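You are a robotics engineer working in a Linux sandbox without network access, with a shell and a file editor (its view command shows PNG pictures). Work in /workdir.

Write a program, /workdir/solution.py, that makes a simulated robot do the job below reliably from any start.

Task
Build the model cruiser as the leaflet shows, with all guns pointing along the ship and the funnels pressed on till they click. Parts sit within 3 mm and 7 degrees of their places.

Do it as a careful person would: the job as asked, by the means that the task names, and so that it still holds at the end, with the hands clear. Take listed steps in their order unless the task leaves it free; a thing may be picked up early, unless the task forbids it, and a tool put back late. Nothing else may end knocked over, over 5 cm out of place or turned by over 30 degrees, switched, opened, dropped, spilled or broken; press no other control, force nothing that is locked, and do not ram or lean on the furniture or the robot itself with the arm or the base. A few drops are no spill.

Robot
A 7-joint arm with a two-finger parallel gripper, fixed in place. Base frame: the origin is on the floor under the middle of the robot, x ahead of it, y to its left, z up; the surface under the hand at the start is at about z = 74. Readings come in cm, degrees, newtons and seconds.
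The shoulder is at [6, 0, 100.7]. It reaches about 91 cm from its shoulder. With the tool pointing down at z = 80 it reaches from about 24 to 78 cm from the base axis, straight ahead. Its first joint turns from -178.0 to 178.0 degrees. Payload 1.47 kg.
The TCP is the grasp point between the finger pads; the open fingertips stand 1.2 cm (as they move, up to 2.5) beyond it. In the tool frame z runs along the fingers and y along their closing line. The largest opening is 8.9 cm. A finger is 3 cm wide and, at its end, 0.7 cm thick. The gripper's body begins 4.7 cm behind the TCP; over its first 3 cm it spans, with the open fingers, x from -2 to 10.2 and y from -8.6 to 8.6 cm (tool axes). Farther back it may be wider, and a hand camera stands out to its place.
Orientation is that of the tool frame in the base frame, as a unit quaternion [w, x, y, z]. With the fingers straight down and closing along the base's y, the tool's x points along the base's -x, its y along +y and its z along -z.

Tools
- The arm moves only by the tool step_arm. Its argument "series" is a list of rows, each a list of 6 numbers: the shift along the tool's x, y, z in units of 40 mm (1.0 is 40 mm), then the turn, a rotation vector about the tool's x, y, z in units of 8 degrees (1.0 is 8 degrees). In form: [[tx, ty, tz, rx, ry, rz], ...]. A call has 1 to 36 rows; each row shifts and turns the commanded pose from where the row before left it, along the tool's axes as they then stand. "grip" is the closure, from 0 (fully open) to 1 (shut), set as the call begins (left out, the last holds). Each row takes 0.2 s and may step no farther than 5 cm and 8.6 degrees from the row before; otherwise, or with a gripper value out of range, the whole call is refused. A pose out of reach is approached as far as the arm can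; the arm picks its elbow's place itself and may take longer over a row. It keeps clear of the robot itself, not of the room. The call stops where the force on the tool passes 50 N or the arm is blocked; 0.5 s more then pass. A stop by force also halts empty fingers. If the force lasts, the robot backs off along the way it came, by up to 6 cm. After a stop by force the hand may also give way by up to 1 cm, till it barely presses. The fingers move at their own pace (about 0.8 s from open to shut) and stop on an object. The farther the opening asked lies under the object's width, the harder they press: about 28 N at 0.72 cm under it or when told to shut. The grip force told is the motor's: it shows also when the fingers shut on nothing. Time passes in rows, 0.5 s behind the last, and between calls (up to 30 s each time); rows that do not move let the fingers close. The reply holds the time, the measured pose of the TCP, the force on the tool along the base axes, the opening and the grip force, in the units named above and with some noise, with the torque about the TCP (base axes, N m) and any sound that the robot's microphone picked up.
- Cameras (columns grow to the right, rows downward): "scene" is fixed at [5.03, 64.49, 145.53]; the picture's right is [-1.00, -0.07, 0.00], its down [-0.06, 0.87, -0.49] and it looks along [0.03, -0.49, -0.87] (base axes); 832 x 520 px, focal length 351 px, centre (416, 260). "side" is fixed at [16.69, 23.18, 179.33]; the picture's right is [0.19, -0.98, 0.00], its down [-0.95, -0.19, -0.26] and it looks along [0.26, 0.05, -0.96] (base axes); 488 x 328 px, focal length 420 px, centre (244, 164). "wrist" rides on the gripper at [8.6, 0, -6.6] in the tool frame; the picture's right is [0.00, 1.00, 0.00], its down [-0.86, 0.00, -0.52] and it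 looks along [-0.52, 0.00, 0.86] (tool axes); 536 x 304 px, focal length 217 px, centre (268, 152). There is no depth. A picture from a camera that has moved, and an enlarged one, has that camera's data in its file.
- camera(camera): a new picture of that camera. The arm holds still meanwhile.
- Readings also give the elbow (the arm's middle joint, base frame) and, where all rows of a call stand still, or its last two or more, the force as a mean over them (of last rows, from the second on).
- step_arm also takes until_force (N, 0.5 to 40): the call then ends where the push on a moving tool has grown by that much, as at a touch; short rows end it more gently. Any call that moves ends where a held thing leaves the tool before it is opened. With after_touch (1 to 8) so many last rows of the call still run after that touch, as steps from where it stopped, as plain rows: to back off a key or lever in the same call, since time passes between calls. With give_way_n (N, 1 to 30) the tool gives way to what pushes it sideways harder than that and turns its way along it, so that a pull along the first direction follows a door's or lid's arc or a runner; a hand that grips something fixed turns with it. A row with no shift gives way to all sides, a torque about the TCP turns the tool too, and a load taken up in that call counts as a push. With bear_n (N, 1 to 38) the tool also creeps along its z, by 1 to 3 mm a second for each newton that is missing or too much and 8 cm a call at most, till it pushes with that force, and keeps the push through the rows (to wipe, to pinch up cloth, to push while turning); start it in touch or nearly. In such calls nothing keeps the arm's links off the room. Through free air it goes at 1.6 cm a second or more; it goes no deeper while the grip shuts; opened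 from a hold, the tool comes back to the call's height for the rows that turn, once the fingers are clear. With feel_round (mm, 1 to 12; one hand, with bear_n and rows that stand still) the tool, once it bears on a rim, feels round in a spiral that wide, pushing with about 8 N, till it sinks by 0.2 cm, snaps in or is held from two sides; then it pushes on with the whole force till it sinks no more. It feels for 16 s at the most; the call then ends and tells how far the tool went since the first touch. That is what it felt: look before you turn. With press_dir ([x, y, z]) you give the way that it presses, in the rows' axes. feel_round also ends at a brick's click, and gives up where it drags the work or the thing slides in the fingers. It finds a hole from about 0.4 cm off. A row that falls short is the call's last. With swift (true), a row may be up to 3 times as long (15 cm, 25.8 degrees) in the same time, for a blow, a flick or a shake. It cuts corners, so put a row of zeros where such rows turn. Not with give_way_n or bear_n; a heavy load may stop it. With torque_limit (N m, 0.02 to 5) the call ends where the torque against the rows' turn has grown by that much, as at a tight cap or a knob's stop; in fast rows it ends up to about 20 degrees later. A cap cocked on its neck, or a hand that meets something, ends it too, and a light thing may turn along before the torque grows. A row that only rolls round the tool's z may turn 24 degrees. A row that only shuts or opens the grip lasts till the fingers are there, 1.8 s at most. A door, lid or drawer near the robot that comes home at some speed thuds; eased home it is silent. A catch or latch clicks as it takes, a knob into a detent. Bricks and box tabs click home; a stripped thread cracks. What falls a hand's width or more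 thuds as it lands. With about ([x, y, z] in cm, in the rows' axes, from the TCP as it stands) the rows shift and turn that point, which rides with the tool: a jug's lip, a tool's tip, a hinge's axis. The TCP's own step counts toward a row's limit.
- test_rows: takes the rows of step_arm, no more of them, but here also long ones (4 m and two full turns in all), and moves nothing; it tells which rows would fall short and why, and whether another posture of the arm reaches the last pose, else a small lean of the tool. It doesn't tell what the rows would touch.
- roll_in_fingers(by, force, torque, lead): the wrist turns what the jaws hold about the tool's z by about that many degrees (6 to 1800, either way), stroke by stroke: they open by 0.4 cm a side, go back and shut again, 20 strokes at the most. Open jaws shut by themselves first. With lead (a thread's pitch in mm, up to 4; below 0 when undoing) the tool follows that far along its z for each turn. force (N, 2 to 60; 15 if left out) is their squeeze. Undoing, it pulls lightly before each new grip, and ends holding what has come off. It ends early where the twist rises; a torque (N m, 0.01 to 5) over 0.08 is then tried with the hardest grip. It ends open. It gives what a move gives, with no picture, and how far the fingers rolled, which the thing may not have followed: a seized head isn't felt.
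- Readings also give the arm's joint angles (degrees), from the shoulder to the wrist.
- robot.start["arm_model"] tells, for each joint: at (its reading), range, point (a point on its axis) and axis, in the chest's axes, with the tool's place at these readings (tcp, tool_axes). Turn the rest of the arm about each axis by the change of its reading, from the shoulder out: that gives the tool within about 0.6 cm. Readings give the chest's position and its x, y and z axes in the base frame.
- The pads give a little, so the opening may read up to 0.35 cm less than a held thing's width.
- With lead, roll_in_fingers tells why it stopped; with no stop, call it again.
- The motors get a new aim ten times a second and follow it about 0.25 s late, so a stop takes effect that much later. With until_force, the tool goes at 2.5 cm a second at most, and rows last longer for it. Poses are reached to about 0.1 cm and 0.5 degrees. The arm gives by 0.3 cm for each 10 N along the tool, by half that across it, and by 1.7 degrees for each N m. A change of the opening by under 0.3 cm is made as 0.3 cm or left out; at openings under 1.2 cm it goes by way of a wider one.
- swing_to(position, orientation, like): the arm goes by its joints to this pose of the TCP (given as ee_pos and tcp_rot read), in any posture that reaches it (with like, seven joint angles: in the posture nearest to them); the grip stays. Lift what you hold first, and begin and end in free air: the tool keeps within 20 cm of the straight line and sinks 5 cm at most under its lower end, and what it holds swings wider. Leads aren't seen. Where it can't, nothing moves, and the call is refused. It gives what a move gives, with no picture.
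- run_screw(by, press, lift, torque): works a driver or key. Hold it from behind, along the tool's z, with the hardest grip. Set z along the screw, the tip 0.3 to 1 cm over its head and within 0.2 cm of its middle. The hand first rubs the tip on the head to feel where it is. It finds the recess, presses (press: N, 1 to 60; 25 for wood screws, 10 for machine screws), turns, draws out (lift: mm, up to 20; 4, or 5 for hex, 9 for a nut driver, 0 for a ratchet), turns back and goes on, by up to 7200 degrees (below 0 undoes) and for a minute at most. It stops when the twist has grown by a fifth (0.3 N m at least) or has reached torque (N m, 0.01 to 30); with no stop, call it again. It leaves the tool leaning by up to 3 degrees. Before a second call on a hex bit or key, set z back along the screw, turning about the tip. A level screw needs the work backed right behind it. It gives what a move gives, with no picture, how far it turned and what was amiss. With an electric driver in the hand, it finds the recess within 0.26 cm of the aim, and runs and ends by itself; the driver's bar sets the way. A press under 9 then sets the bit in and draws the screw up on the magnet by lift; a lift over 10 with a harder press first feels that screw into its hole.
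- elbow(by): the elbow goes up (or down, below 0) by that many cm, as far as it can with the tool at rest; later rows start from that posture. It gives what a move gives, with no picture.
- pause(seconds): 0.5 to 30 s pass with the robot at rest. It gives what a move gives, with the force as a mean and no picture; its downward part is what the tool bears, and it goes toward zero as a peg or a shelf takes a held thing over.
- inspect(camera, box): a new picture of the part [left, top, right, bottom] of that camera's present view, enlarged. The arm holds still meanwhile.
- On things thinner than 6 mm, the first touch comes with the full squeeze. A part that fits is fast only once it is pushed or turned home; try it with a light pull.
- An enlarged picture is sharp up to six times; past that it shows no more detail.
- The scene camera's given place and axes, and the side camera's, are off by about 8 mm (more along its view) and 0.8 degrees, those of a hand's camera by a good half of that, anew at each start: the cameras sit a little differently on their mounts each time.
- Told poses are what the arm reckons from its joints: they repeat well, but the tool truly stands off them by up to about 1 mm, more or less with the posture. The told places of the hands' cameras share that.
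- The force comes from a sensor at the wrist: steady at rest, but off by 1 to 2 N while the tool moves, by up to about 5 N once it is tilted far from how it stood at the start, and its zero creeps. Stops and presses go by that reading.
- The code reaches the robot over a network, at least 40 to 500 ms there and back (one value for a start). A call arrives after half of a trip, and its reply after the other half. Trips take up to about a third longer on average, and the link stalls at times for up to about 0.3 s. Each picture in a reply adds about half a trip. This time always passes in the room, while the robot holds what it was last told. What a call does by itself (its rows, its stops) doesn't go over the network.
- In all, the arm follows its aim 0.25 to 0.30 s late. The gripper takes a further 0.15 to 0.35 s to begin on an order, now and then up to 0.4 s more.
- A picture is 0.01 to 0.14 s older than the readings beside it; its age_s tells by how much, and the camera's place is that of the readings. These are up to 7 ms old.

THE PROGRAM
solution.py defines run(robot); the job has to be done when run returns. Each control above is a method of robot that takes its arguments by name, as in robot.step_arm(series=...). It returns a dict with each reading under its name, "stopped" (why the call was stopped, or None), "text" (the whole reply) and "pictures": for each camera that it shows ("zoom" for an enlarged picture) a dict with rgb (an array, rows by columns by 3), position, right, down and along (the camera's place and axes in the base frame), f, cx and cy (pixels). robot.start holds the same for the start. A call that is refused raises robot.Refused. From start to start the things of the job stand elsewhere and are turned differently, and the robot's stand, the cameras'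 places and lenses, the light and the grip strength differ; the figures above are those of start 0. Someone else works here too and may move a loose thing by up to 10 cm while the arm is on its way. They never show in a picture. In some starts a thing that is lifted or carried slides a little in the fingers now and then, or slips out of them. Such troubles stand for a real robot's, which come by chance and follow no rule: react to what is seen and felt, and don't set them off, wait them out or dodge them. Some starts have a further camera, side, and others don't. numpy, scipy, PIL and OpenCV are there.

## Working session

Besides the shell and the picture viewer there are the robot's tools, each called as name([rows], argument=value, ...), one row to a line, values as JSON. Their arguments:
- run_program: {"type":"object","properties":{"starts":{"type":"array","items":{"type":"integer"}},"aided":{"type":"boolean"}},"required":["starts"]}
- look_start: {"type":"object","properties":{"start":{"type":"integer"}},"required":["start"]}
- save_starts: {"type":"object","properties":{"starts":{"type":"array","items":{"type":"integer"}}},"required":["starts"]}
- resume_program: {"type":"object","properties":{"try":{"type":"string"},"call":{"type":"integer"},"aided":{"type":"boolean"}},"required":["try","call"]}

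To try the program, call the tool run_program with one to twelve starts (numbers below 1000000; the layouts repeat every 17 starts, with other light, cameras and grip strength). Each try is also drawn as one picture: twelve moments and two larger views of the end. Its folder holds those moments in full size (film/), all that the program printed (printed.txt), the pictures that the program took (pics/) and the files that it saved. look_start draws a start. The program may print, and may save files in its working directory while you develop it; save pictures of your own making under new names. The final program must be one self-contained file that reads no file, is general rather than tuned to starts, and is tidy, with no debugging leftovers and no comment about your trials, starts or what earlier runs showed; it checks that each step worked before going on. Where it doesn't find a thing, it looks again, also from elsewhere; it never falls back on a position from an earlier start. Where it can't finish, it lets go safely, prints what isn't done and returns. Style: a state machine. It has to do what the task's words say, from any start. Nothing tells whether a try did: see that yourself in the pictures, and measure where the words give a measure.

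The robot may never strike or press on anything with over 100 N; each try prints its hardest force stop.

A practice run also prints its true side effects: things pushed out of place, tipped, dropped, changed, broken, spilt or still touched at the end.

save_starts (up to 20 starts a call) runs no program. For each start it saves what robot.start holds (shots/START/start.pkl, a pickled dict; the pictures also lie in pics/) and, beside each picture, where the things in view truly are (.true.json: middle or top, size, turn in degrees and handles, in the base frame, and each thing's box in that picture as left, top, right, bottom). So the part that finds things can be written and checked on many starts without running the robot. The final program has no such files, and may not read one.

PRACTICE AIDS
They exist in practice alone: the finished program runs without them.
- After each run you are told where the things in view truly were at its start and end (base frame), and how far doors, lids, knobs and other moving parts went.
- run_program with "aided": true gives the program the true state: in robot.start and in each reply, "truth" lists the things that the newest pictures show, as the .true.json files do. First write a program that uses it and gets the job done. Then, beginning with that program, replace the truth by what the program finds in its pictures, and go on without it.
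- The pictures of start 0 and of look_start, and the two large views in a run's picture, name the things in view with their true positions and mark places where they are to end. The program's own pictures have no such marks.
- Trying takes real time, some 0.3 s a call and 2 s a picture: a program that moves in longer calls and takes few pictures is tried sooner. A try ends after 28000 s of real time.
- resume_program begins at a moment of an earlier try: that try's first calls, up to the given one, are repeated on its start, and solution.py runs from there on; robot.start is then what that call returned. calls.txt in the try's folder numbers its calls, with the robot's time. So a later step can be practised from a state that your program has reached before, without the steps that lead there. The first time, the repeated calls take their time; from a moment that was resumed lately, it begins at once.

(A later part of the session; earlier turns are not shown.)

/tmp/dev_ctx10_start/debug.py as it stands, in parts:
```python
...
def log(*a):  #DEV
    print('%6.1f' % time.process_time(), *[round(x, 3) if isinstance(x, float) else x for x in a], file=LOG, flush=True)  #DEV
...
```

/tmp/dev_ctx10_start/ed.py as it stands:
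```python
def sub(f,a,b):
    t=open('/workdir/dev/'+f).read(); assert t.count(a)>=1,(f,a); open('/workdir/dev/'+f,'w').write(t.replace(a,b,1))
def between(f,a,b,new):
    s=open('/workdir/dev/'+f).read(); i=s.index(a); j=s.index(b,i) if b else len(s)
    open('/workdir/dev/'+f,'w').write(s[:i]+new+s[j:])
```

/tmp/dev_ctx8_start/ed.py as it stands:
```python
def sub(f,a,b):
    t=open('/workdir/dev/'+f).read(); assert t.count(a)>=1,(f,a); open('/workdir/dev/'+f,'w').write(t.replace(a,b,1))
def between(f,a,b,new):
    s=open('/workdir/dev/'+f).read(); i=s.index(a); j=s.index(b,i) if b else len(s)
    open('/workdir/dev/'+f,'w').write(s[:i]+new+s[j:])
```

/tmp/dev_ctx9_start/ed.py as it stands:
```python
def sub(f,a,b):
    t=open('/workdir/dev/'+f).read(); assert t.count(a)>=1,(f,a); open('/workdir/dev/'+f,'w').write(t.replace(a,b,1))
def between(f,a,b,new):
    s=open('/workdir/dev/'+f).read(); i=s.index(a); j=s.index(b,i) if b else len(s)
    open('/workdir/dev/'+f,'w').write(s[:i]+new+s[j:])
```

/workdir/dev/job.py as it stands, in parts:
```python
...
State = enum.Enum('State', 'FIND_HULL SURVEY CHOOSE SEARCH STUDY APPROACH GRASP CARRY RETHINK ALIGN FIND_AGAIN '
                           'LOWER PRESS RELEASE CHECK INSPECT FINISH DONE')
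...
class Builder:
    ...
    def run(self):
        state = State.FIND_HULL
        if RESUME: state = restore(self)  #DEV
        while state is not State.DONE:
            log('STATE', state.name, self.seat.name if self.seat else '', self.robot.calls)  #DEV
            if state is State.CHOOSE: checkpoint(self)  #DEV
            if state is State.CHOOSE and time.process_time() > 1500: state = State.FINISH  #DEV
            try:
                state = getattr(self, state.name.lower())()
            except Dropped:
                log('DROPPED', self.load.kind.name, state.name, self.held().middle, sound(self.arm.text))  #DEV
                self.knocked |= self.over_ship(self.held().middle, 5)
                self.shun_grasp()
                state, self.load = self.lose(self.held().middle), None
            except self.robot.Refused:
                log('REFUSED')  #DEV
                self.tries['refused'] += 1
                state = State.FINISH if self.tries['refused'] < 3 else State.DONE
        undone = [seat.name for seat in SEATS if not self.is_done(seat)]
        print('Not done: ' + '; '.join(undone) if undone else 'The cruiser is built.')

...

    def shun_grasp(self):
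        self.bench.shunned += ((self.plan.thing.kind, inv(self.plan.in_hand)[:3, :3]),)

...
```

resume_program(try="033_start85", call=143)

```text
start 85: the program ran to its end; ended at 448 s after 46 calls; force stops 0; side effects: none; picture: runs/035_start85/film.png
truly, at the start (base frame, cm): cruiser hull middle [47.2, 46.6, 78.3], turned -45.0 degrees; small turret middle [23.2, 65.5, 74.7], turned -143.0 degrees; small turret middle [32.9, 24.4, 74.7], turned -87.0 degrees; small turret middle [73.5, 36.1, 74.7], turned -130.0 degrees; small turret middle [50.6, 5.7, 74.7], turned -49.0 degrees; twin turret middle [29.1, 52.1, 74.8], turned 128.0 degrees; lifeboat middle [15.1, 45.4, 74.7], turned 131.0 degrees; twin turret middle [63.3, 18.4, 74.8], turned 140.0 degrees; lifeboat middle [57.6, 6.8, 74.7], turned 34.0 degrees; deckhouse middle [37.4, 35.0, 75.4], turned -31.0 degrees; bridge middle [19.7, 61.0, 75.0], turned -136.0 degrees; wheelhouse middle [24.3, 35.0, 74.9], turned 135.0 degrees; mast middle [50.8, 20.2, 80.5], turned -44.0 degrees; lookout tub middle [66.3, 12.1, 74.6], turned 41.0 degrees; mast middle [54.2, 23.7, 80.5], turned -44.0 degrees; lookout tub middle [40.7, 64.9, 74.6], turned -130.0 degrees
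truly, at the end (base frame, cm): cruiser hull middle [47.2, 46.6, 78.3], turned -45.0 degrees; small turret middle [55.9, 42.5, 81.7], turned 135.0 degrees; small turret middle [43.2, 55.4, 81.7], turned -46.0 degrees; small turret middle [51.3, 37.9, 81.7], turned 135.0 degrees; small turret middle [38.5, 50.7, 81.7], turned -45.0 degrees; twin turret middle [29.1, 52.1, 74.8], turned 128.0 degrees; lifeboat middle [15.1, 45.4, 74.7], turned 131.0 degrees; twin turret middle [63.3, 18.4, 74.8], turned 140.0 degrees; lifeboat middle [57.6, 6.8, 74.7], turned 34.0 degrees; deckhouse middle [37.4, 35.0, 75.4], turned -31.0 degrees; bridge middle [19.7, 61.0, 75.0], turned -136.0 degrees; wheelhouse middle [24.3, 35.0, 74.9], turned 135.0 degrees; mast middle [50.8, 20.2, 80.5], turned -44.0 degrees; lookout tub middle [66.3, 12.1, 74.6], turned 41.0 degrees; mast middle [54.2, 23.7, 80.5], turned -44.0 degrees; lookout tub middle [33.9, 28.3, 74.6], turned 90.0 degrees
Not done: port lifeboat; starboard lifeboat; fore twin turret; aft twin turret; deckhouse; bridge; wheelhouse; fore funnel; middle funnel; aft funnel; fore mast; aft mast; fore lookout tub; aft lookout tub
```

```bash
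cd /workdir; dev/b; dev/st 033; for s in 76 89 91; do echo == $s; grep -n -B12 -A6 "MISSED" runs/033_start$s/log.txt | cut -c1-190 | grep -v "kept\|dump" | head -24; done; echo; grep -n -B25 -A25 "CHECK.*False" runs/033_start89/log.txt | grep -v "   \. " | cut -c1-200
```

```text
2354 ../solution.py
== 033_start76 cpu  139.8 The cruiser is built.
SLID twin turret [-0.22 -0.1 -0.06 -1.6 0.19 7.72]
MISSED [-0.06 -0.11 0.26]
search c270 d28
GONE bridge [41.25 26.47 75.03]
IN SEAT? bridge 0.0 0.0 [0. 0. 0. 0. 0. 0. 0.]
PLAN funnel cost 8.8 [ 27.2 -15.55 75.24] False seen 0.792 0.889
== 033_start78 cpu  128.5 The cruiser is built.
PLAN lookout tub cost 1.8 [53.28 60.71 74.67] False seen 0.571 0.94
== 033_start79 cpu  211.9 The cruiser is built.
PLAN twin turret cost 5.0 [37.39 74.84 74.9 ] False seen 0.696 0.762
search c51 d1
SLID funnel [ 2.93 -0.04 -2.86 -0.21 0.2 -0.53]
PLAN funnel cost 8.0 [27.2 53.05 75.19] False seen 0.75 0.764
PLAN funnel cost 8.4 [50.19 26.33 75.23] False seen 0.077 0.13
search c399 d43
IN SEAT? aft funnel 0.0 0.0 [0. 0. 0. 0. 0. 0. 0.]
   landings 1
== 033_start80 cpu  140.4 The cruiser is built.
PLAN funnel cost 3.5 [62.86 43.4 75.16] False seen 0.739 0.94
search c53 d1
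PLAN deckhouse cost 10.8 [46.15 32.15 75.44] False seen 0.778 0.803
== 033_start85 cpu  423.8 Not done: aft small turret, starboard
search c47 d1
IN SEAT? fore small turret, port 0.0 0.0 [0. 0. 0. 0. 0. 0. 0.]
PLAN lookout tub cost 1.1 [40.63 64.97 74.61] False seen 0.687 0.928
NO PLAN aft small turret, starboard 1
search c144 d12
IN SEAT? aft small turret, starboard 0.051 0.098 [ 0.01 0.01 0.02 0.08 0.14 -0.5 -0. 
NO PLAN aft small turret, starboard 1
search c165 d14
IN SEAT? aft small turret, starboard 0.058 0.111 [ 0. -0. 0.01 0.04 0.05 0.04 -0. 
NO PLAN aft small turret, starboard 1
search c185 d16
IN SEAT? aft small turret, starboard 0.081 0.155 [ 0.02 0.01 0.02 0.01 0.08 0.34 -0. 
GIVEN UP aft small turret, starboard
== 033_start86 cpu  133.8 The cruiser is built.
SLID small turret [-0.06 0.01 0.12 0.87 0.2 4.4 ]
SLID lifeboat [ 0.06 0.01 -0.03 0.05 -3.56 0.19]
PLAN funnel cost 8.0 [29.33 62.58 75.17] False seen 0.808 0.83
      6 NO ROUTE True
   landings 1
== 033_start89 cpu  140.2 The cruiser is built.
MISSED [ 0. 0. -0.04]
search c295 d32
GONE wheelhouse [ 9.76 45.37 74.86]
IN SEAT? wheelhouse 0.0 0.0 [0. 0. 0. 0. 0. 0. 0.]
PLAN lookout tub cost 0.6 [15.01 44.03 74.63] True seen 0.849 0.933 OK* check BAD OK*
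   landings 1
== 033_start91 cpu  174.0 The cruiser is built.
PLAN deckhouse cost 3.7 [43.74 45.15 75.4 ] False seen 0.754 0.862
SLID small turret [-0.09 0. -0.04 -0.71 0.24 4.25]
MISSED [-0.08 -0.04 -0.1 ]
search c118 d8
GONE small turret [60.3 25.88 74.81]
IN SEAT? aft small turret, port 0.15 0.183 [ 0.04 0.03 0.01 -0.09 -0.02 2.65 0. ]
search c128 d9
IN SEAT? aft small turret, port 0.0 0.0 [0. 0. 0. 0. 0. 0. 0.]
SLID lifeboat [ 0.46 -0. 0.13 0.09 -0.8 0.08]
DROPPED deckhouse GRASP [38.9 42.7 78.85] 
search c283 d28
IN SEAT? deckhouse 0.111 0.17 [ 0.07 -0.08 -0. -0.36 2.28 2.67 0.01]
== 76
545-  62.0 STATE APPROACH bridge 258
546-  62.0    . [55.77  0.01 90.22] w 5.17 0.0 F [ 0.4  0.2 -0.3] j [-31.  12.  33. 116.  -7.  55.   5.]  
547-  62.1    . [ 55.85   0.09 106.  ] w 5.17 0.0 F [ 0.4  0.3 -0.1] j [-30.   5.  32.  97.  -3.  80.   2.]  
548-  62.1    . [ 55.86   0.1  105.95] w 5.17 0.0 F [ 0.3  0.3 -0.2] j [-1.  4.  2. 97. -0. 80.  0.]  
549-  62.1    . [41.18 26.48 81.76] w 5.17 0.1 F [ 0.2  0.3 -0.2] j [ 19.   9.  18. 134.  -4.  37. -92.]  
550-  62.1    . [41.2  26.47 81.81] w 5.17 0.1 F [ 0.2  0.5 -0.1] j [ 19.   9.  18. 134.  -4.  37. -92.]  
551-  62.1    . [41.2  26.47 81.81] w 5.17 0.1 F [ 0.3  0.5 -0.2] j [ 19.   9.  18. 134.  -4.  37. -92.]  
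552-  62.2 SEEN 0.881 0.956 [ 0.04  0.02 -0.03  0.11  0.04 -0.54 -0.  ]
554-  62.2 STATE GRASP bridge 265
555-  62.2    . [41.3  26.43 79.3 ] w 5.17 0.0 F [0.4 0.3 0. ] j [ 20.  12.  17. 135.  -7.  34. -90.]  
556-  62.2    . [41.29 26.59 77.02] w 5.2 0.3 F [-0.3 -0.4  3.9] j [ 20.  16.  16. 135.  -9.  30. -88.]  
557:  62.2 MISSED [-0.06 -0.11  0.26]
558-  62.2    . [41.2  26.5  81.79] w 5.17 0.0 F [ 0.7  0.6 -0.3] j [ 18.   9.  18. 134.  -4.  37. -92.]  
559-  62.3    . [ 41.19  26.5  106.04] w 5.17 0.1 F [ 0.5  0.1 -0.2] j [ 17.  -8.  18. 110.   3.  78. -97.]  
560-  62.3    . [ 41.18  26.51 106.01] w 5.17 0.1 F [0.5 0.5 0. ] j [ 33.  -8.   3. 110.   1.  78. -95.]  
561-  62.3 STATE SEARCH bridge 270
562-  62.3    . [37.03 25.94 98.77] w 5.17 0.0 F [ 0.7 -0.1  0. ] j [ 20. -27.  24. 143.  -2.  46.  36.]  
563-  62.3    . [37.02 25.95 98.82] w 5.17 0.1 F [ 0.7 -0.1  0.1] j [ 20. -27.  24. 143.  -2.  46.  36.]  
== 89
604-  71.4    . [41.05 58.84 90.73] w 3.81 0.0 F [ 0.  -0.3 -0.1] j [ 52.  51.  15.  53. -11.  78.  19.]  
605-  71.4    . [ 9.33 45.84 81.91] w 3.81 0.0 F [ 0.4 -0.1  0. ] j [ 77.  14.  11. 125. -11.  47. 143.]  
606-  71.4    . [ 9.33 45.84 81.9 ] w 3.81 0.1 F [ 0.4 -0.2 -0.2] j [ 77.  14.  11. 125. -11.  47. 143.]  
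607-  71.4    . [ 9.33 45.84 81.9 ] w 3.81 0.1 F [ 0.4  0.1 -0.1] j [ 77.  14.  11. 125. -11.  47. 143.]  
608-  71.5 SEEN 0.883 0.936 [ 0.03 -0.08  0.02  0.18  0.2   0.02 -0.02]
610-  71.5 STATE GRASP wheelhouse 289
611-  71.5    . [ 9.51 45.68 79.63] w 3.81 0.1 F [0.3 0.  0. ] j [ 77.  17.  10. 126. -12.  44. 144.]  
612-  71.5    . [ 9.71 45.44 76.98] w 3.81 0.0 F [0.2 0.2 0.1] j [ 79.  20.   8. 126. -12.  39. 144.]  
613-  71.5    . [ 9.72 45.42 76.98] w 1.32 0.1 F [-0.1 -0.2  0.1] j [ 79.  20.   8. 127. -12.  39. 144.]  
614-  71.5 GRIP 1.32 2.14 0.1 [ 0.    0.   -0.04]
615-  71.5    . [ 9.72 45.42 76.98] w 3.81 0.1 F [ 0.1 -0.2  0.3] j [ 79.  20.   8. 127. -12.  39. 144.]  
616:  71.5 MISSED [ 0.    0.   -0.04]
617-  71.5    . [ 9.33 45.85 81.96] w 3.81 0.0 F [ 0.1  0.1 -0.1] j [ 79.  14.   9. 125. -10.  47. 142.]  
618-  71.5    . [  9.19  45.94 105.99] w 3.81 0.1 F [-0.3 -0.2  0.4] j [ 75.  -4.  11. 106.   0.  78. 120.]  
619-  71.5 STATE SEARCH wheelhouse 295
620-  71.6    . [ 6.52 42.53 98.78] w 3.81 0.0 F [0.6 0.6 0.2] j [ 84. -18.  12. 136. -16.  51.  64.]  
621-  71.6    . [ 6.5  42.54 98.82] w 3.81 0.0 F [0.6 0.6 0.4] j [ 84. -18.  11. 136. -16.  51.  64.]  
== 91
233-  34.3    . [60.47 26.89 89.36] w 3.64 0.1 F [-0.2 -0.3  0.4] j [ 45.  32. -24.  87.  14.  63. 117.]  
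234-  34.3    . [60.44 26.95 81.82] w 3.64 0.0 F [-0.3 -0.3  0.4] j [ 44.  38. -22.  92.  16.  54. 116.]  
235-  34.3    . [60.43 26.95 81.85] w 3.64 0.1 F [-0.3 -0.3  0.3] j [ 44.  38. -22.  92.  16.  54. 116.]  
236-  34.3    . [60.43 26.94 81.85] w 3.64 0.1 F [-0.3 -0.4  0.4] j [ 44.  38. -22.  92.  16.  54. 116.]  
237-  34.3 SEEN 0.704 0.752 [ 0.03 -0.05  0.02  0.11 -0.   -0.04  0.  ]
239-  34.3 STATE GRASP aft small turret, port 111
240-  34.4    . [60.52 26.98 79.45] w 3.64 0.0 F [-0.1  0.   0.2] j [ 43.  40. -21.  92.  17.  51. 115.]  
241-  34.4    . [60.42 26.82 76.72] w 3.64 0.0 F [-0.6 -0.4  0. ] j [ 43.  42. -20.  93.  18.  48. 114.]  
242-  34.4    . [60.41 26.84 76.73] w 1.12 0.1 F [-0.3 -0.2  0.4] j [ 43.  42. -20.  93.  18.  48. 114.]  
243-  34.4 GRIP 1.12 1.9 0.1 [-0.08 -0.04 -0.1 ]
244-  34.4    . [60.41 26.84 76.73] w 3.64 0.0 F [-0.2 -0.3  0.3] j [ 43.  42. -20.  93.  18.  48. 114.]  
245:  34.4 MISSED [-0.08 -0.04 -0.1 ]
246-  34.4    . [60.33 26.86 81.79] w 3.64 0.1 F [-0.4 -0.2  0.2] j [ 44.  38. -22.  92.  16.  53. 115.]  
247-  34.4    . [ 60.31  26.78 105.96] w 3.64 0.1 F [-0.2 -0.3  0.3] j [ 41.  29. -23.  64.  11.  88. 114.]  
248-  34.4    . [ 60.33  26.79 105.96] w 3.64 0.0 F [-0.2 -0.4  0.2] j [ 27.  28.  -1.  64.   0.  88. 120.]  
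249-  34.4 STATE SEARCH aft small turret, port 118
250-  34.5    . [57.   23.16 98.82] w 3.64 0.0 F [-1.  -0.6  0.9] j [ 13.   4.  10. 116.   8.  42. -23.]  
251-  34.5    . [57.   23.15 98.82] w 3.64 0.1 F [-1.1 -0.7  0.9] j [ 13.   4.  10. 116.   8.  42. -23.]  

1054- 123.6    dump 57
1055- 124.4 SHIP 0.788 [-0.01  0.07 -0.02  0.03 -0.11 -0.13 -0.01]
1056- 124.5 BASE 0.743 [-0.01 -0.02 -0.    0.    0.02  0.01 -0.01]
1057- 124.5 CHECK fore small turret, port True 0.829 [ 0.01  0.03 -0.   -0.22 -0.19 -0.09 -0.  ] [0.03 0.3 ]
1058- 124.5    kept 75
1059- 125.3 SHIP 0.788 [ 0.01  0.08 -0.02  0.04 -0.11 -0.13 -0.01]
1060- 125.3 BASE 0.746 [-0.01 -0.02 -0.    0.01  0.02  0.   -0.01]
1061- 125.4 CHECK fore twin turret True 0.81 [ 0.04 -0.    0.    0.29 -0.07 -0.01  0.  ] [0.04 0.3 ]
1062- 125.4    kept 76
1063- 126.1 SHIP 0.788 [-0.01  0.07 -0.02  0.04 -0.11 -0.13 -0.01]
1064- 126.2 BASE 0.877 [ 0.01 -0.01 -0.01 -0.01  0.01  0.03  0.  ]
1065- 126.3 CHECK bridge True 0.918 [-0.02  0.05 -0.01  0.57  0.92 -0.2   0.01] [0.06 1.1 ]
1066- 126.3    kept 77
1067- 127.0 SHIP 0.788 [-0.01  0.07 -0.02  0.04 -0.11 -0.13 -0.01]
1068- 127.1 BASE 0.893 [-0.    0.02 -0.    0.01  0.04 -0.17  0.01]
1069- 127.2 CHECK wheelhouse True 0.906 [ 0.04  0.    0.01  0.72  0.49  0.11 -0.  ] [0.04 0.88]
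1070- 127.2    kept 78
1071- 127.9 SHIP 0.788 [ 0.    0.08 -0.02  0.04 -0.11 -0.13 -0.01]
1072- 127.9 BASE 0.744 [-0.01 -0.02 -0.    0.01  0.02  0.01 -0.01]
1073- 128.0 CHECK fore mast True 0.914 [-0.01 -0.   -0.01  0.09  0.04  0.17 -0.01] [0.01 0.1 ]
1074- 128.0    kept 79
1075- 128.7 SHIP 0.787 [-0.01  0.07 -0.02  0.04 -0.11 -0.13 -0.01]
1076- 128.7 BASE 0.912 [-0.01 -0.   -0.    0.18  0.03  0.   -0.01]
1077: 128.9 CHECK fore lookout tub False 0.712 [ 0.01  0.05 -0.03 -8.16 -1.81  1.29 -0.  ] [0.05 8.35]
1078- 128.9    kept 80
1081- 128.9    dump 58
1082- 129.8 SHIP 0.767 [-0.02  0.    0.    0.03 -0.08 -0.21 -0.  ]
1083- 129.9 BASE 0.797 [-0.01 -0.01  0.   -0.02 -0.02  0.05  0.  ]
1084- 130.0 CHECK port lifeboat True 0.924 [ 0.07  0.   -0.01  0.03 -0.06  0.04  0.  ] [0.07 0.08]
1085- 130.0    kept 81
1086- 130.7 SHIP 0.768 [ 0.   -0.02  0.01  0.03 -0.07 -0.2  -0.  ]
1087- 130.7 BASE 0.798 [-0.01 -0.01  0.   -0.03 -0.02  0.05  0.  ]
1088- 130.8 CHECK starboard lifeboat True 0.92 [ 0.02  0.02  0.01  0.35 -0.33  0.03  0.  ] [0.03 0.49]
1089- 130.8    kept 82
1090- 131.5 SHIP 0.767 [-0.01 -0.01  0.01  0.03 -0.08 -0.2  -0.  ]
1091- 131.5 BASE 0.798 [-0.01 -0.01  0.   -0.03 -0.02  0.05  0.  ]
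1092- 131.6 CHECK deckhouse True 0.934 [-0.02  0.03 -0.09 -0.2   1.46  0.11  0.02] [0.1  1.48]
1093- 131.7    kept 83
1094- 132.3 SHIP 0.767 [-0.    0.    0.    0.03 -0.08 -0.21 -0.  ]
1095- 132.4 BASE 0.895 [-0.02  0.01 -0.02  0.03  0.08  0.01  0.02]
1096- 132.5 CHECK fore funnel True 0.672 [-0.04  0.07 -0.14 -0.19 -0.11  0.09 -0.01] [0.16 0.22]
1097- 132.5    kept 84
1098- 133.2 SHIP 0.767 [-0.01 -0.01  0.01  0.03 -0.07 -0.2  -0.  ]
1099- 133.3 BASE 0.893 [-0.02  0.01 -0.02  0.    0.05  0.01  0.02]
1100- 133.4 CHECK middle funnel True 0.76 [ 0.    0.01  0.    0.42 -0.09  0.04 -0.01] [0.01 0.43]
1101- 133.4    kept 85
1102- 134.1 SHIP 0.768 [-0.02 -0.02  0.01  0.03 -0.07 -0.2  -0.  ]
```

```bash
cd /workdir; python3 - <<'E'
exec(open('dev/ed.py').read())
sub('job.py',"""            except self.robot.Refused:
                log('REFUSED')  #DEV
                self.tries['refused'] += 1
                state = State.FINISH if self.tries['refused'] < 3 else State.DONE
""","""            except (self.robot.Refused, ArithmeticError, AttributeError, LookupError, TypeError, ValueError, cv2.error) as error:
                import traceback; log('FAULT', traceback.format_exc())  #DEV
                print('The step %s broke off: %s' % (state.name, error))
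                state = self.after_fault()
""")
sub('job.py',"""    def shun_grasp(self):
""","""    def after_fault(self):
        \"\"\"Where to go on after a step has broken off; after several such faults the job is given up.\"\"\"
        self.tries['faults'] += 1
        if self.tries['faults'] > 4:
            return State.FINISH if self.tries['faults'] < 7 else State.DONE
        if self.bench.white is None:
            return State.FIND_HULL
        self.knocked = True
        return State.RETHINK if self.load else State.CHOOSE

    def shun_grasp(self):
""")
E
dev/b; cat dev/st
```

```text
2364 ../solution.py
#!/bin/bash
# st run: troubles of each start in short
for d in /workdir/runs/$1*; do echo "== $(basename $d) cpu $(tail -1 $d/log.txt | cut -c1-6) $(tail -1 $d/printed.txt)"; /workdir/dev/tl $(basename $d) | grep -v 'True seen [0-9. ]*\( check ok\)*$' | sed 's/\( check ok\)\{2,\}/ OK*/g' | head -n -1 | uniq -c | sed 's/^ *1 //' | cut -c1-130
awk '/DOWN/{d++} /STATE RELEASE/{r++} END{if(d>r) print "   landings", d-r}' $d/log.txt; done
```

run_program(starts=[77,81,82,83,84,87,88,90,92,93,95,96])

```text
start 77: the program ran to its end; ended at 1047 s after 500 calls; force stops 0; side effects: none; picture: runs/036_start77/film.png
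truly, at the start (base frame, cm): cruiser hull middle [44.2, 48.8, 78.3], turned -45.0 degrees; small turret middle [37.6, 67.4, 74.7], turned -44.0 degrees; small turret middle [14.4, 56.0, 74.7], turned 27.0 degrees; small turret middle [29.5, 32.5, 74.7], turned 133.0 degrees; small turret middle [28.8, 39.6, 74.7], turned -48.0 degrees; twin turret middle [6.8, 50.5, 74.8], turned 4.0 degrees; lifeboat middle [20.5, 51.7, 74.7], turned 98.0 degrees; twin turret middle [52.1, 11.5, 74.8], turned -140.0 degrees; lifeboat middle [68.2, 41.2, 74.7], turned -12.0 degrees; deckhouse middle [36.9, 41.8, 75.4], turned -47.0 degrees; bridge middle [14.9, 47.6, 75.0], turned -145.0 degrees; wheelhouse middle [41.8, 21.3, 74.9], turned 5.0 degrees; mast middle [58.1, 17.4, 80.5], turned -67.0 degrees; lookout tub middle [36.1, 23.3, 74.6], turned 92.0 degrees; mast middle [62.5, 19.3, 80.5], turned -67.0 degrees; lookout tub middle [23.8, 68.8, 74.6], turned 108.0 degrees
truly, at the end (base frame, cm): cruiser hull middle [44.2, 48.8, 78.3], turned -45.0 degrees; small turret middle [53.0, 44.8, 81.7], turned 135.0 degrees; small turret middle [35.5, 52.9, 81.7], turned -45.0 degrees; small turret middle [48.3, 40.1, 81.7], turned 135.0 degrees; small turret middle [40.1, 57.6, 81.7], turned -45.0 degrees; twin turret middle [30.6, 62.5, 82.2], turned -45.0 degrees; lifeboat middle [41.9, 46.4, 81.7], turned -45.0 degrees; twin turret middle [57.9, 35.2, 82.2], turned 135.0 degrees; lifeboat middle [46.7, 51.2, 81.7], turned 135.0 degrees; deckhouse middle [44.3, 48.8, 82.4], turned -45.0 degrees; bridge middle [38.1, 55.0, 84.2], turned -45.0 degrees; wheelhouse middle [38.2, 54.9, 85.7], turned 135.0 degrees; mast middle [35.0, 58.1, 87.1], turned -91.0 degrees; lookout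 tub middle [53.5, 39.6, 89.8], turned -14.0 degrees; mast middle [53.5, 39.6, 87.1], turned -135.0 degrees; lookout tub middle [34.9, 58.2, 89.8], turned 104.0 degrees
The cruiser is built.

start 81: the program ran to its end; ended at 1646 s after 648 calls; force stops 0; side effects: none; picture: runs/036_start81/film.png
truly, at the start (base frame, cm): cruiser hull middle [44.2, 48.8, 78.3], turned -45.0 degrees; small turret middle [7.4, 48.9, 74.7], turned -161.0 degrees; small turret middle [19.9, 57.0, 74.7], turned 44.0 degrees; small turret middle [31.2, 36.7, 74.7], turned -90.0 degrees; small turret middle [70.6, 27.9, 74.7], turned -167.0 degrees; twin turret middle [14.7, 46.9, 74.8], turned -132.0 degrees; lifeboat middle [41.5, 64.6, 74.7], turned 172.0 degrees; twin turret middle [53.0, 24.7, 74.8], turned -75.0 degrees; lifeboat middle [33.0, 30.6, 74.7], turned -148.0 degrees; deckhouse middle [34.7, 43.5, 75.4], turned -49.0 degrees; bridge middle [29.8, 76.2, 75.0], turned -151.0 degrees; wheelhouse middle [24.9, 71.6, 74.9], turned 140.0 degrees; mast middle [59.2, 16.6, 80.5], turned -38.0 degrees; lookout tub middle [65.0, 41.1, 74.6], turned 173.0 degrees; mast middle [62.2, 20.4, 80.5], turned -38.0 degrees; lookout tub middle [18.8, 62.6, 74.6], turned -141.0 degrees
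truly, at the end (base frame, cm): cruiser hull middle [44.2, 48.8, 78.3], turned -45.0 degrees; small turret middle [48.3, 40.1, 81.7], turned 135.0 degrees; small turret middle [35.5, 52.9, 81.7], turned -45.0 degrees; small turret middle [53.0, 44.8, 81.7], turned 135.0 degrees; small turret middle [40.0, 57.5, 81.7], turned -39.0 degrees; twin turret middle [57.8, 35.2, 82.2], turned 135.0 degrees; lifeboat middle [46.6, 51.3, 81.7], turned 135.0 degrees; twin turret middle [30.6, 62.4, 82.2], turned -45.0 degrees; lifeboat middle [41.8, 46.4, 81.7], turned -45.0 degrees; deckhouse middle [44.2, 48.9, 82.4], turned -45.0 degrees; bridge middle [38.1, 55.0, 84.2], turned -45.0 degrees; wheelhouse middle [38.2, 54.9, 85.7], turned 135.0 degrees; mast middle [34.9, 58.1, 87.1], turned 46.0 degrees; lookout tub middle [53.5, 39.6, 89.8], turned 67.0 degrees; mast middle [53.5, 39.6, 87.1], turned 45.0 degrees; lookout tub middle [35.0, 58.1, 89.8], turned 177.0 degrees
The cruiser is built.

start 82: the program ran to its end; ended at 1049 s after 545 calls; force stops 0; side effects: none; picture: runs/036_start82/film.png
truly, at the start (base frame, cm): cruiser hull middle [51.3, 48.8, 78.3], turned -45.0 degrees; small turret middle [12.4, 53.2, 74.7], turned 100.0 degrees; small turret middle [16.8, 49.6, 74.7], turned 42.0 degrees; small turret middle [60.3, 8.5, 74.7], turned -107.0 degrees; small turret middle [74.8, 18.8, 74.7], turned -98.0 degrees; twin turret middle [24.5, 59.6, 74.8], turned -22.0 degrees; lifeboat middle [34.1, 28.1, 74.7], turned 142.0 degrees; twin turret middle [55.7, 14.9, 74.8], turned 65.0 degrees; lifeboat middle [51.4, 27.9, 74.7], turned 107.0 degrees; deckhouse middle [41.9, 40.6, 75.4], turned -55.0 degrees; bridge middle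 [39.3, 73.8, 75.0], turned -118.0 degrees; wheelhouse middle [41.9, 30.9, 74.9], turned -141.0 degrees; mast middle [63.3, 18.3, 80.5], turned -55.0 degrees; lookout tub middle [53.7, 58.8, 74.6], turned 137.0 degrees; mast middle [67.2, 21.1, 80.5], turned -55.0 degrees; lookout tub middle [30.1, 40.5, 74.6], turned 79.0 degrees
truly, at the end (base frame, cm): cruiser hull middle [51.3, 48.8, 78.3], turned -45.0 degrees; small turret middle [42.6, 52.9, 81.7], turned -45.0 degrees; small turret middle [47.2, 57.6, 81.7], turned -45.0 degrees; small turret middle [55.4, 40.1, 81.7], turned 135.0 degrees; small turret middle [60.0, 44.8, 81.7], turned 135.0 degrees; twin turret middle [37.7, 62.4, 82.2], turned -45.0 degrees; lifeboat middle [53.7, 51.3, 81.7], turned -45.0 degrees; twin turret middle [64.9, 35.2, 82.2], turned 135.0 degrees; lifeboat middle [48.9, 46.4, 81.7], turned 135.0 degrees; deckhouse middle [51.3, 48.9, 82.4], turned -45.0 degrees; bridge middle [45.1, 55.1, 84.2], turned -45.0 degrees; wheelhouse middle [45.3, 55.0, 85.7], turned 135.0 degrees; mast middle [60.6, 39.6, 87.1], turned 90.0 degrees; lookout tub middle [42.1, 58.2, 89.8], turned 180.0 degrees; lookout tub middle [60.6, 39.6, 89.8], turned -117.0 degrees; funnel middle [52.0, 48.2, 85.9], turned -56.0 degrees
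The cruiser is built.

start 83: the program ran to its end; ended at 921 s after 510 calls; force stops 0; side effects: none; picture: runs/036_start83/film.png
truly, at the start (base frame, cm): cruiser hull middle [50.6, 40.4, 78.3], turned -49.0 degrees; small turret middle [30.2, 63.7, 74.7], turned -59.0 degrees; small turret middle [24.6, 49.6, 74.7], turned -121.0 degrees; small turret middle [35.6, 25.9, 74.7], turned 20.0 degrees; small turret middle [33.4, 21.1, 74.7], turned -45.0 degrees; twin turret middle [23.0, 36.0, 74.8], turned -172.0 degrees; lifeboat middle [13.9, 49.1, 74.7], turned 70.0 degrees; twin turret middle [52.3, 23.4, 74.8], turned 122.0 degrees; lifeboat middle [41.1, 18.8, 74.7], turned -177.0 degrees; deckhouse middle [38.5, 33.1, 75.4], turned -45.0 degrees; bridge middle [8.4, 40.9, 75.0], turned 134.0 degrees; wheelhouse middle [31.8, 29.9, 74.9], turned -127.0 degrees; mast middle [64.6, 7.1, 80.5], turned -19.0 degrees; lookout tub middle [19.7, 28.1, 74.6], turned 106.0 degrees; mast middle [66.2, 11.6, 80.5], turned -19.0 degrees; lookout tub middle [14.5, 37.7, 74.6], turned -22.0 degrees
truly, at the end (base frame, cm): cruiser hull middle [50.6, 40.4, 78.3], turned -49.0 degrees; small turret middle [42.2, 45.1, 81.7], turned -49.0 degrees; small turret middle [47.2, 49.4, 81.7], turned -49.0 degrees; small turret middle [54.1, 31.4, 81.7], turned 131.0 degrees; small turret middle [59.1, 35.8, 81.7], turned 131.0 degrees; twin turret middle [38.0, 55.0, 82.2], turned -49.0 degrees; lifeboat middle [48.1, 38.2, 81.7], turned 131.0 degrees; twin turret middle [63.2, 26.0, 82.2], turned 131.0 degrees; lifeboat middle [53.1, 42.7, 81.7], turned 131.0 degrees; deckhouse middle [50.6, 40.4, 82.4], turned -49.0 degrees; bridge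 middle [44.9, 47.0, 84.2], turned -49.0 degrees; wheelhouse middle [45.0, 46.9, 85.7], turned -49.0 degrees; mast middle [42.0, 50.3, 87.1], turned -94.0 degrees; lookout tub middle [59.1, 30.6, 89.8], turned -2.0 degrees; mast middle [59.2, 30.6, 87.1], turned -94.0 degrees; lookout tub middle [42.0, 50.4, 89.8], turned -124.0 degrees
The cruiser is built.

start 84: the program ran to its end; ended at 1051 s after 540 calls; force stops 0; side effects: none; picture: runs/036_start84/film.png
truly, at the start (base frame, cm): cruiser hull middle [47.8, 52.4, 78.3], turned -45.0 degrees; small turret middle [28.1, 46.8, 74.7], turned 47.0 degrees; small turret middle [15.3, 49.3, 74.7], turned -98.0 degrees; small turret middle [53.3, 15.5, 74.7], turned -62.0 degrees; small turret middle [45.8, 21.1, 74.7], turned 107.0 degrees; twin turret middle [25.4, 57.5, 74.8], turned 28.0 degrees; lifeboat middle [47.1, 66.5, 74.7], turned -85.0 degrees; twin turret middle [76.0, 34.2, 74.8], turned -55.0 degrees; lifeboat middle [30.6, 32.9, 74.7], turned 53.0 degrees; deckhouse middle [38.7, 45.8, 75.4], turned -43.0 degrees; bridge middle [29.9, 40.5, 75.0], turned -158.0 degrees; wheelhouse middle [26.2, 35.5, 74.9], turned 84.0 degrees; mast middle [52.1, 24.3, 80.5], turned -38.0 degrees; lookout tub middle [69.0, 20.0, 74.6], turned -154.0 degrees; mast middle [55.0, 28.1, 80.5], turned -38.0 degrees; lookout tub middle [17.4, 57.6, 74.6], turned 49.0 degrees
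truly, at the end (base frame, cm): cruiser hull middle [47.8, 52.4, 78.3], turned -45.0 degrees; small turret middle [39.0, 56.5, 81.7], turned -45.0 degrees; small turret middle [56.5, 48.3, 81.7], turned 135.0 degrees; small turret middle [43.7, 61.1, 81.7], turned -45.0 degrees; small turret middle [51.9, 43.7, 81.7], turned 136.0 degrees; twin turret middle [34.2, 66.0, 82.2], turned -45.0 degrees; lifeboat middle [45.4, 50.0, 81.7], turned -45.0 degrees; twin turret middle [61.4, 38.8, 82.2], turned 135.0 degrees; lifeboat middle [50.2, 54.8, 81.7], turned -45.0 degrees; deckhouse middle [47.8, 52.4, 82.4], turned -45.0 degrees; bridge middle [41.6, 58.6, 84.2], turned -45.0 degrees; wheelhouse middle [41.7, 58.5, 85.7], turned -45.0 degrees; mast middle [38.5, 61.7, 87.1], turned -60.0 degrees; lookout tub middle [57.1, 43.2, 89.8], turned 164.0 degrees; mast middle [57.0, 43.1, 87.1], turned -90.0 degrees; lookout tub middle [38.5, 61.7, 89.8], turned 151.0 degrees
The cruiser is built.

start 87: the program ran to its end; ended at 1137 s after 604 calls; force stops 0; side effects: none; picture: runs/036_start87/film.png
truly, at the start (base frame, cm): cruiser hull middle [55.2, 47.4, 78.3], turned -44.0 degrees; small turret middle [24.6, 49.7, 74.7], turned 83.0 degrees; small turret middle [43.7, 73.6, 74.7], turned 17.0 degrees; small turret middle [41.0, 38.5, 74.7], turned -50.0 degrees; small turret middle [60.6, 6.4, 74.7], turned 147.0 degrees; twin turret middle [31.7, 45.1, 74.8], turned -130.0 degrees; lifeboat middle [44.7, 32.5, 74.7], turned -109.0 degrees; twin turret middle [80.1, 22.8, 74.8], turned -65.0 degrees; lifeboat middle [61.4, 25.3, 74.7], turned -101.0 degrees; deckhouse middle [49.6, 38.7, 75.4], turned -39.0 degrees; bridge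 middle [27.7, 63.6, 75.0], turned -3.0 degrees; wheelhouse middle [41.3, 24.1, 74.9], turned -6.0 degrees; mast middle [65.2, 16.5, 80.5], turned -50.0 degrees; lookout tub middle [57.7, 13.1, 74.6], turned 116.0 degrees; mast middle [68.9, 19.6, 80.5], turned -50.0 degrees; lookout tub middle [30.9, 51.7, 74.6], turned 40.0 degrees
truly, at the end (base frame, cm): cruiser hull middle [55.2, 47.4, 78.3], turned -44.0 degrees; small turret middle [51.0, 56.1, 81.7], turned -45.0 degrees; small turret middle [64.0, 43.5, 81.7], turned 136.0 degrees; small turret middle [59.3, 38.7, 81.7], turned 136.0 degrees; small turret middle [46.4, 51.4, 81.7], turned -44.0 degrees; twin turret middle [41.4, 60.9, 82.2], turned -44.0 degrees; lifeboat middle [57.6, 49.9, 81.7], turned 136.0 degrees; twin turret middle [69.0, 34.0, 82.2], turned 136.0 degrees; lifeboat middle [52.8, 45.0, 81.7], turned -44.0 degrees; deckhouse middle [55.2, 47.4, 82.4], turned -44.0 degrees; bridge middle [49.0, 53.5, 84.2], turned -44.0 degrees; wheelhouse middle [49.1, 53.4, 85.7], turned 136.0 degrees; mast middle [45.8, 56.6, 87.1], turned -134.0 degrees; lookout tub middle [64.5, 38.2, 89.8], turned 28.0 degrees; mast middle [64.6, 38.3, 87.1], turned -164.0 degrees; lookout tub middle [45.9, 56.6, 89.8], turned 161.0 degrees
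The cruiser is built.

start 88: the program ran to its end; ended at 1354 s after 583 calls; force stops 0; side effects: none; picture: runs/036_start88/film.png
truly, at the start (base frame, cm): cruiser hull middle [51.3, 48.8, 78.3], turned -45.0 degrees; small turret middle [27.2, 52.1, 74.7], turned -173.0 degrees; small turret middle [23.7, 46.1, 74.7], turned -38.0 degrees; small turret middle [47.2, 22.2, 74.7], turned 26.0 degrees; small turret middle [81.4, 26.3, 74.7], turned 164.0 degrees; twin turret middle [21.2, 60.0, 74.8], turned 128.0 degrees; lifeboat middle [37.6, 25.6, 74.7], turned -6.0 degrees; twin turret middle [70.7, 16.6, 74.8], turned 115.0 degrees; lifeboat middle [25.9, 38.3, 74.7], turned -23.0 degrees; deckhouse middle [42.8, 43.3, 75.4], turned -42.0 degrees; bridge middle [14.7, 52.2, 75.0], turned 129.0 degrees; wheelhouse middle [31.6, 40.2, 74.9], turned 91.0 degrees; mast middle [61.4, 19.4, 80.5], turned -41.0 degrees; lookout tub middle [36.6, 37.9, 74.6], turned -109.0 degrees; mast middle [64.5, 23.0, 80.5], turned -41.0 degrees; lookout tub middle [30.3, 48.0, 74.6], turned -124.0 degrees
truly, at the end (base frame, cm): cruiser hull middle [51.3, 48.8, 78.3], turned -45.0 degrees; small turret middle [42.6, 52.9, 81.7], turned -45.0 degrees; small turret middle [55.4, 40.1, 81.7], turned 135.0 degrees; small turret middle [47.2, 57.6, 81.7], turned -45.0 degrees; small turret middle [60.0, 44.8, 81.7], turned 135.0 degrees; twin turret middle [37.7, 62.4, 82.2], turned -45.0 degrees; lifeboat middle [53.7, 51.2, 81.7], turned -45.0 degrees; twin turret middle [64.9, 35.2, 82.2], turned 135.0 degrees; lifeboat middle [48.9, 46.4, 81.7], turned 135.0 degrees; deckhouse middle [51.3, 48.8, 82.4], turned -45.0 degrees; bridge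 middle [45.2, 55.0, 84.2], turned -45.0 degrees; wheelhouse middle [45.3, 54.9, 85.7], turned -44.0 degrees; mast middle [42.0, 58.1, 87.1], turned 106.0 degrees; lookout tub middle [60.6, 39.6, 89.8], turned -48.0 degrees; mast middle [60.5, 39.6, 87.1], turned -135.0 degrees; lookout tub middle [42.0, 58.1, 89.8], turned 102.0 degrees
The cruiser is built.

start 90: the program ran to its end; ended at 1142 s after 570 calls; force stops 0; side effects: none; picture: runs/036_start90/film.png
truly, at the start (base frame, cm): cruiser hull middle [51.3, 48.8, 78.3], turned -45.0 degrees; small turret middle [32.6, 46.1, 74.7], turned -48.0 degrees; small turret middle [26.7, 67.9, 74.7], turned 46.0 degrees; small turret middle [45.5, 23.2, 74.7], turned 51.0 degrees; small turret middle [37.2, 27.9, 74.7], turned 11.0 degrees; twin turret middle [35.4, 78.5, 74.8], turned -140.0 degrees; lifeboat middle [19.4, 43.5, 74.7], turned 28.0 degrees; twin turret middle [30.0, 36.6, 74.8], turned 59.0 degrees; lifeboat middle [53.2, 9.9, 74.7], turned 168.0 degrees; deckhouse middle [43.8, 35.9, 75.4], turned -43.0 degrees; bridge middle [25.6, 56.1, 75.0], turned -71.0 degrees; wheelhouse middle [32.1, 54.5, 74.9], turned -21.0 degrees; mast middle [72.5, 25.3, 80.5], turned -29.0 degrees; lookout tub middle [49.3, 17.8, 74.6], turned 157.0 degrees; mast middle [74.8, 29.5, 80.5], turned -29.0 degrees; lookout tub middle [16.2, 47.9, 74.6], turned 82.0 degrees
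truly, at the end (base frame, cm): cruiser hull middle [51.3, 48.8, 78.3], turned -45.0 degrees; small turret middle [42.6, 52.9, 81.7], turned -45.0 degrees; small turret middle [60.1, 44.7, 81.7], turned 135.0 degrees; small turret middle [47.2, 57.6, 81.7], turned -45.0 degrees; small turret middle [55.4, 40.1, 81.7], turned 135.0 degrees; twin turret middle [64.9, 35.3, 82.2], turned 135.0 degrees; lifeboat middle [53.7, 51.2, 81.7], turned -45.0 degrees; twin turret middle [37.7, 62.5, 82.2], turned -45.0 degrees; lifeboat middle [48.9, 46.4, 81.7], turned -45.0 degrees; deckhouse middle [51.3, 48.8, 82.4], turned -45.0 degrees; bridge middle [45.2, 55.0, 84.2], turned -45.0 degrees; wheelhouse middle [45.3, 54.9, 85.7], turned -44.0 degrees; mast middle [42.0, 58.1, 87.1], turned 30.0 degrees; lookout tub middle [60.6, 39.7, 89.8], turned 78.0 degrees; mast middle [60.6, 39.6, 87.1], turned 30.0 degrees; lookout tub middle [42.0, 58.2, 89.8], turned -147.0 degrees
The cruiser is built.

start 92: the program ran to its end; ended at 1128 s after 601 calls; force stops 0; side effects: none; picture: runs/036_start92/film.png
truly, at the start (base frame, cm): cruiser hull middle [51.3, 48.8, 78.3], turned -45.0 degrees; small turret middle [40.3, 33.2, 74.7], turned 68.0 degrees; small turret middle [31.6, 54.2, 74.7], turned 35.0 degrees; small turret middle [36.0, 29.2, 74.7], turned -70.0 degrees; small turret middle [54.3, 27.0, 74.7], turned 13.0 degrees; twin turret middle [23.7, 40.6, 74.8], turned 73.0 degrees; lifeboat middle [34.9, 41.2, 74.7], turned -38.0 degrees; twin turret middle [55.9, 12.4, 74.8], turned -134.0 degrees; lifeboat middle [27.5, 31.5, 74.7], turned 79.0 degrees; deckhouse middle [45.9, 39.5, 75.4], turned -40.0 degrees; bridge middle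 [12.1, 50.2, 75.0], turned -135.0 degrees; wheelhouse middle [43.3, 27.2, 74.9], turned -75.0 degrees; mast middle [65.6, 17.2, 80.5], turned -16.0 degrees; lookout tub middle [61.3, 26.4, 74.6], turned -136.0 degrees; mast middle [66.9, 21.8, 80.5], turned -16.0 degrees; lookout tub middle [25.5, 54.3, 74.6], turned 43.0 degrees
truly, at the end (base frame, cm): cruiser hull middle [51.3, 48.8, 78.3], turned -45.0 degrees; small turret middle [47.3, 57.6, 81.7], turned -45.0 degrees; small turret middle [55.4, 40.1, 81.7], turned 135.0 degrees; small turret middle [60.0, 44.8, 81.7], turned 135.0 degrees; small turret middle [42.6, 52.9, 81.7], turned -45.0 degrees; twin turret middle [37.7, 62.4, 82.2], turned -45.0 degrees; lifeboat middle [48.9, 46.5, 81.7], turned 135.0 degrees; twin turret middle [64.9, 35.2, 82.2], turned 135.0 degrees; lifeboat middle [53.7, 51.3, 81.7], turned -46.0 degrees; deckhouse middle [51.4, 48.8, 82.4], turned -45.0 degrees; bridge middle [45.2, 55.1, 84.2], turned -45.0 degrees; wheelhouse middle [45.3, 55.0, 85.7], turned -45.0 degrees; mast middle [42.0, 58.1, 87.1], turned 150.0 degrees; lookout tub middle [60.7, 39.8, 89.8], turned -30.0 degrees; mast middle [60.6, 39.7, 87.1], turned -135.0 degrees; lookout tub middle [42.0, 58.2, 89.8], turned -76.0 degrees
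The cruiser is built.

start 93: the program ran to its end; ended at 868 s after 486 calls; force stops 0; side effects: none; picture: runs/036_start93/film.png
truly, at the start (base frame, cm): cruiser hull middle [55.8, 3.3, 78.3], turned -90.0 degrees; small turret middle [57.4, 32.6, 74.7], turned -79.0 degrees; small turret middle [28.3, 0.8, 74.7], turned -10.0 degrees; small turret middle [36.2, -11.4, 74.7], turned -175.0 degrees; small turret middle [65.9, -14.8, 74.7], turned 155.0 degrees; twin turret middle [66.1, 4.0, 74.8], turned -102.0 degrees; lifeboat middle [30.8, 31.1, 74.7], turned 51.0 degrees; twin turret middle [36.4, -4.8, 74.8], turned -24.0 degrees; lifeboat middle [38.4, -17.7, 74.7], turned -55.0 degrees; deckhouse middle [45.9, -2.8, 75.4], turned -93.0 degrees; bridge middle [41.3, 26.5, 75.0], turned 42.0 degrees; wheelhouse middle [29.4, 8.0, 74.9], turned -138.0 degrees; mast middle [37.5, -27.1, 80.5], turned -65.0 degrees; lookout tub middle [46.1, 16.1, 74.6], turned 105.0 degrees; mast middle [41.8, -25.0, 80.5], turned -65.0 degrees; lookout tub middle [33.8, 23.4, 74.6], turned -125.0 degrees
truly, at the end (base frame, cm): cruiser hull middle [55.8, 3.3, 78.3], turned -90.0 degrees; small turret middle [59.1, 12.3, 81.7], turned -90.0 degrees; small turret middle [59.1, -5.8, 81.7], turned 90.0 degrees; small turret middle [52.5, -5.8, 81.7], turned 90.0 degrees; small turret middle [52.5, 12.3, 81.7], turned -90.0 degrees; twin turret middle [55.8, -16.0, 82.2], turned 90.0 degrees; lifeboat middle [52.4, 3.2, 81.7], turned 90.0 degrees; twin turret middle [55.8, 22.6, 82.2], turned -90.0 degrees; lifeboat middle [59.2, 3.2, 81.7], turned -90.0 degrees; deckhouse middle [55.8, 3.2, 82.4], turned -90.0 degrees; bridge middle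 [55.8, 12.0, 84.2], turned -90.0 degrees; wheelhouse middle [55.8, 11.8, 85.7], turned 90.0 degrees; mast middle [55.8, 16.4, 87.1], turned 45.0 degrees; lookout tub middle [55.8, 16.4, 89.8], turned -120.0 degrees; mast middle [55.8, -9.9, 87.1], turned 1.0 degrees; lookout tub middle [55.8, -9.8, 89.8], turned 104.0 degrees
The cruiser is built.

start 95: the program ran to its end; ended at 1219 s after 517 calls; force stops 0; side effects: none; picture: runs/036_start95/film.png
truly, at the start (base frame, cm): cruiser hull middle [49.6, 50.6, 78.3], turned -46.0 degrees; small turret middle [30.3, 56.4, 74.7], turned 111.0 degrees; small turret middle [19.1, 50.2, 74.7], turned -27.0 degrees; small turret middle [81.3, 29.8, 74.7], turned 41.0 degrees; small turret middle [55.1, 16.2, 74.7], turned 74.0 degrees; twin turret middle [22.6, 42.1, 74.8], turned -46.0 degrees; lifeboat middle [44.0, 43.4, 74.7], turned -54.0 degrees; twin turret middle [58.1, 24.1, 74.8], turned 147.0 degrees; lifeboat middle [51.3, 21.7, 74.7], turned 46.0 degrees; deckhouse middle [42.9, 37.8, 75.4], turned -45.0 degrees; bridge middle [16.4, 58.6, 75.0], turned -69.0 degrees; wheelhouse middle [42.9, 29.3, 74.9], turned -154.0 degrees; mast middle [66.1, 16.3, 80.5], turned -22.0 degrees; lookout tub middle [49.0, 13.2, 74.6], turned 3.0 degrees; mast middle [67.9, 20.7, 80.5], turned -22.0 degrees; lookout tub middle [53.2, 60.7, 74.6], turned 127.0 degrees
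truly, at the end (base frame, cm): cruiser hull middle [49.7, 50.6, 78.3], turned -46.0 degrees; small turret middle [53.6, 41.9, 81.7], turned 134.0 degrees; small turret middle [45.7, 59.4, 81.7], turned -46.0 degrees; small turret middle [58.3, 46.4, 81.7], turned 134.0 degrees; small turret middle [41.0, 54.9, 81.7], turned -46.0 degrees; twin turret middle [63.0, 36.7, 82.2], turned 134.0 degrees; lifeboat middle [52.1, 53.0, 81.7], turned -46.0 degrees; twin turret middle [36.3, 64.5, 82.2], turned -46.0 degrees; lifeboat middle [47.2, 48.2, 81.7], turned -46.0 degrees; deckhouse middle [49.7, 50.6, 82.4], turned -46.0 degrees; bridge middle [43.6, 56.9, 84.2], turned -46.0 degrees; wheelhouse middle [43.7, 56.8, 85.7], turned -46.0 degrees; mast middle [40.6, 60.1, 87.1], turned -121.0 degrees; lookout tub middle [40.6, 60.1, 89.8], turned 165.0 degrees; mast middle [58.8, 41.2, 87.1], turned -91.0 degrees; lookout tub middle [58.8, 41.2, 89.8], turned 131.0 degrees
The cruiser is built.

start 96: the program ran to its end; ended at 1201 s after 562 calls; force stops 0; side effects: none; picture: runs/036_start96/film.png
truly, at the start (base frame, cm): cruiser hull middle [47.8, 52.4, 78.3], turned -45.0 degrees; small turret middle [29.8, 36.3, 74.7], turned 53.0 degrees; small turret middle [26.0, 60.7, 74.7], turned -52.0 degrees; small turret middle [52.4, 9.8, 74.7], turned -126.0 degrees; small turret middle [54.2, 32.7, 74.7], turned -19.0 degrees; twin turret middle [37.3, 74.9, 74.8], turned -43.0 degrees; lifeboat middle [37.8, 32.4, 74.7], turned 22.0 degrees; twin turret middle [75.7, 31.7, 74.8], turned 47.0 degrees; lifeboat middle [19.6, 45.4, 74.7], turned -16.0 degrees; deckhouse middle [39.9, 42.1, 75.4], turned -54.0 degrees; bridge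 middle [17.4, 53.2, 75.0], turned -67.0 degrees; wheelhouse middle [29.2, 77.3, 74.9], turned 153.0 degrees; mast middle [53.9, 19.9, 80.5], turned -58.0 degrees; lookout tub middle [44.5, 21.2, 74.6], turned 143.0 degrees; mast middle [58.0, 22.5, 80.5], turned -58.0 degrees; lookout tub middle [21.2, 68.5, 74.6], turned 150.0 degrees
truly, at the end (base frame, cm): cruiser hull middle [47.8, 52.4, 78.3], turned -45.0 degrees; small turret middle [43.7, 61.1, 81.7], turned -45.0 degrees; small turret middle [51.8, 43.6, 81.7], turned 135.0 degrees; small turret middle [39.1, 56.5, 81.7], turned -45.0 degrees; small turret middle [56.5, 48.3, 81.7], turned 135.0 degrees; twin turret middle [34.2, 66.0, 82.2], turned -45.0 degrees; lifeboat middle [45.4, 50.0, 81.7], turned -45.0 degrees; twin turret middle [61.4, 38.8, 82.2], turned 135.0 degrees; lifeboat middle [50.1, 54.8, 81.7], turned 135.0 degrees; deckhouse middle [47.8, 52.4, 82.4], turned -45.0 degrees; bridge middle [41.6, 58.6, 84.2], turned -45.0 degrees; wheelhouse middle [41.8, 58.5, 85.7], turned 135.0 degrees; mast middle [57.1, 43.1, 87.1], turned -135.0 degrees; lookout tub middle [57.0, 43.1, 89.8], turned 53.0 degrees; mast middle [38.5, 61.7, 87.1], turned -31.0 degrees; lookout tub middle [38.5, 61.7, 89.8], turned -165.0 degrees
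The cruiser is built.
```

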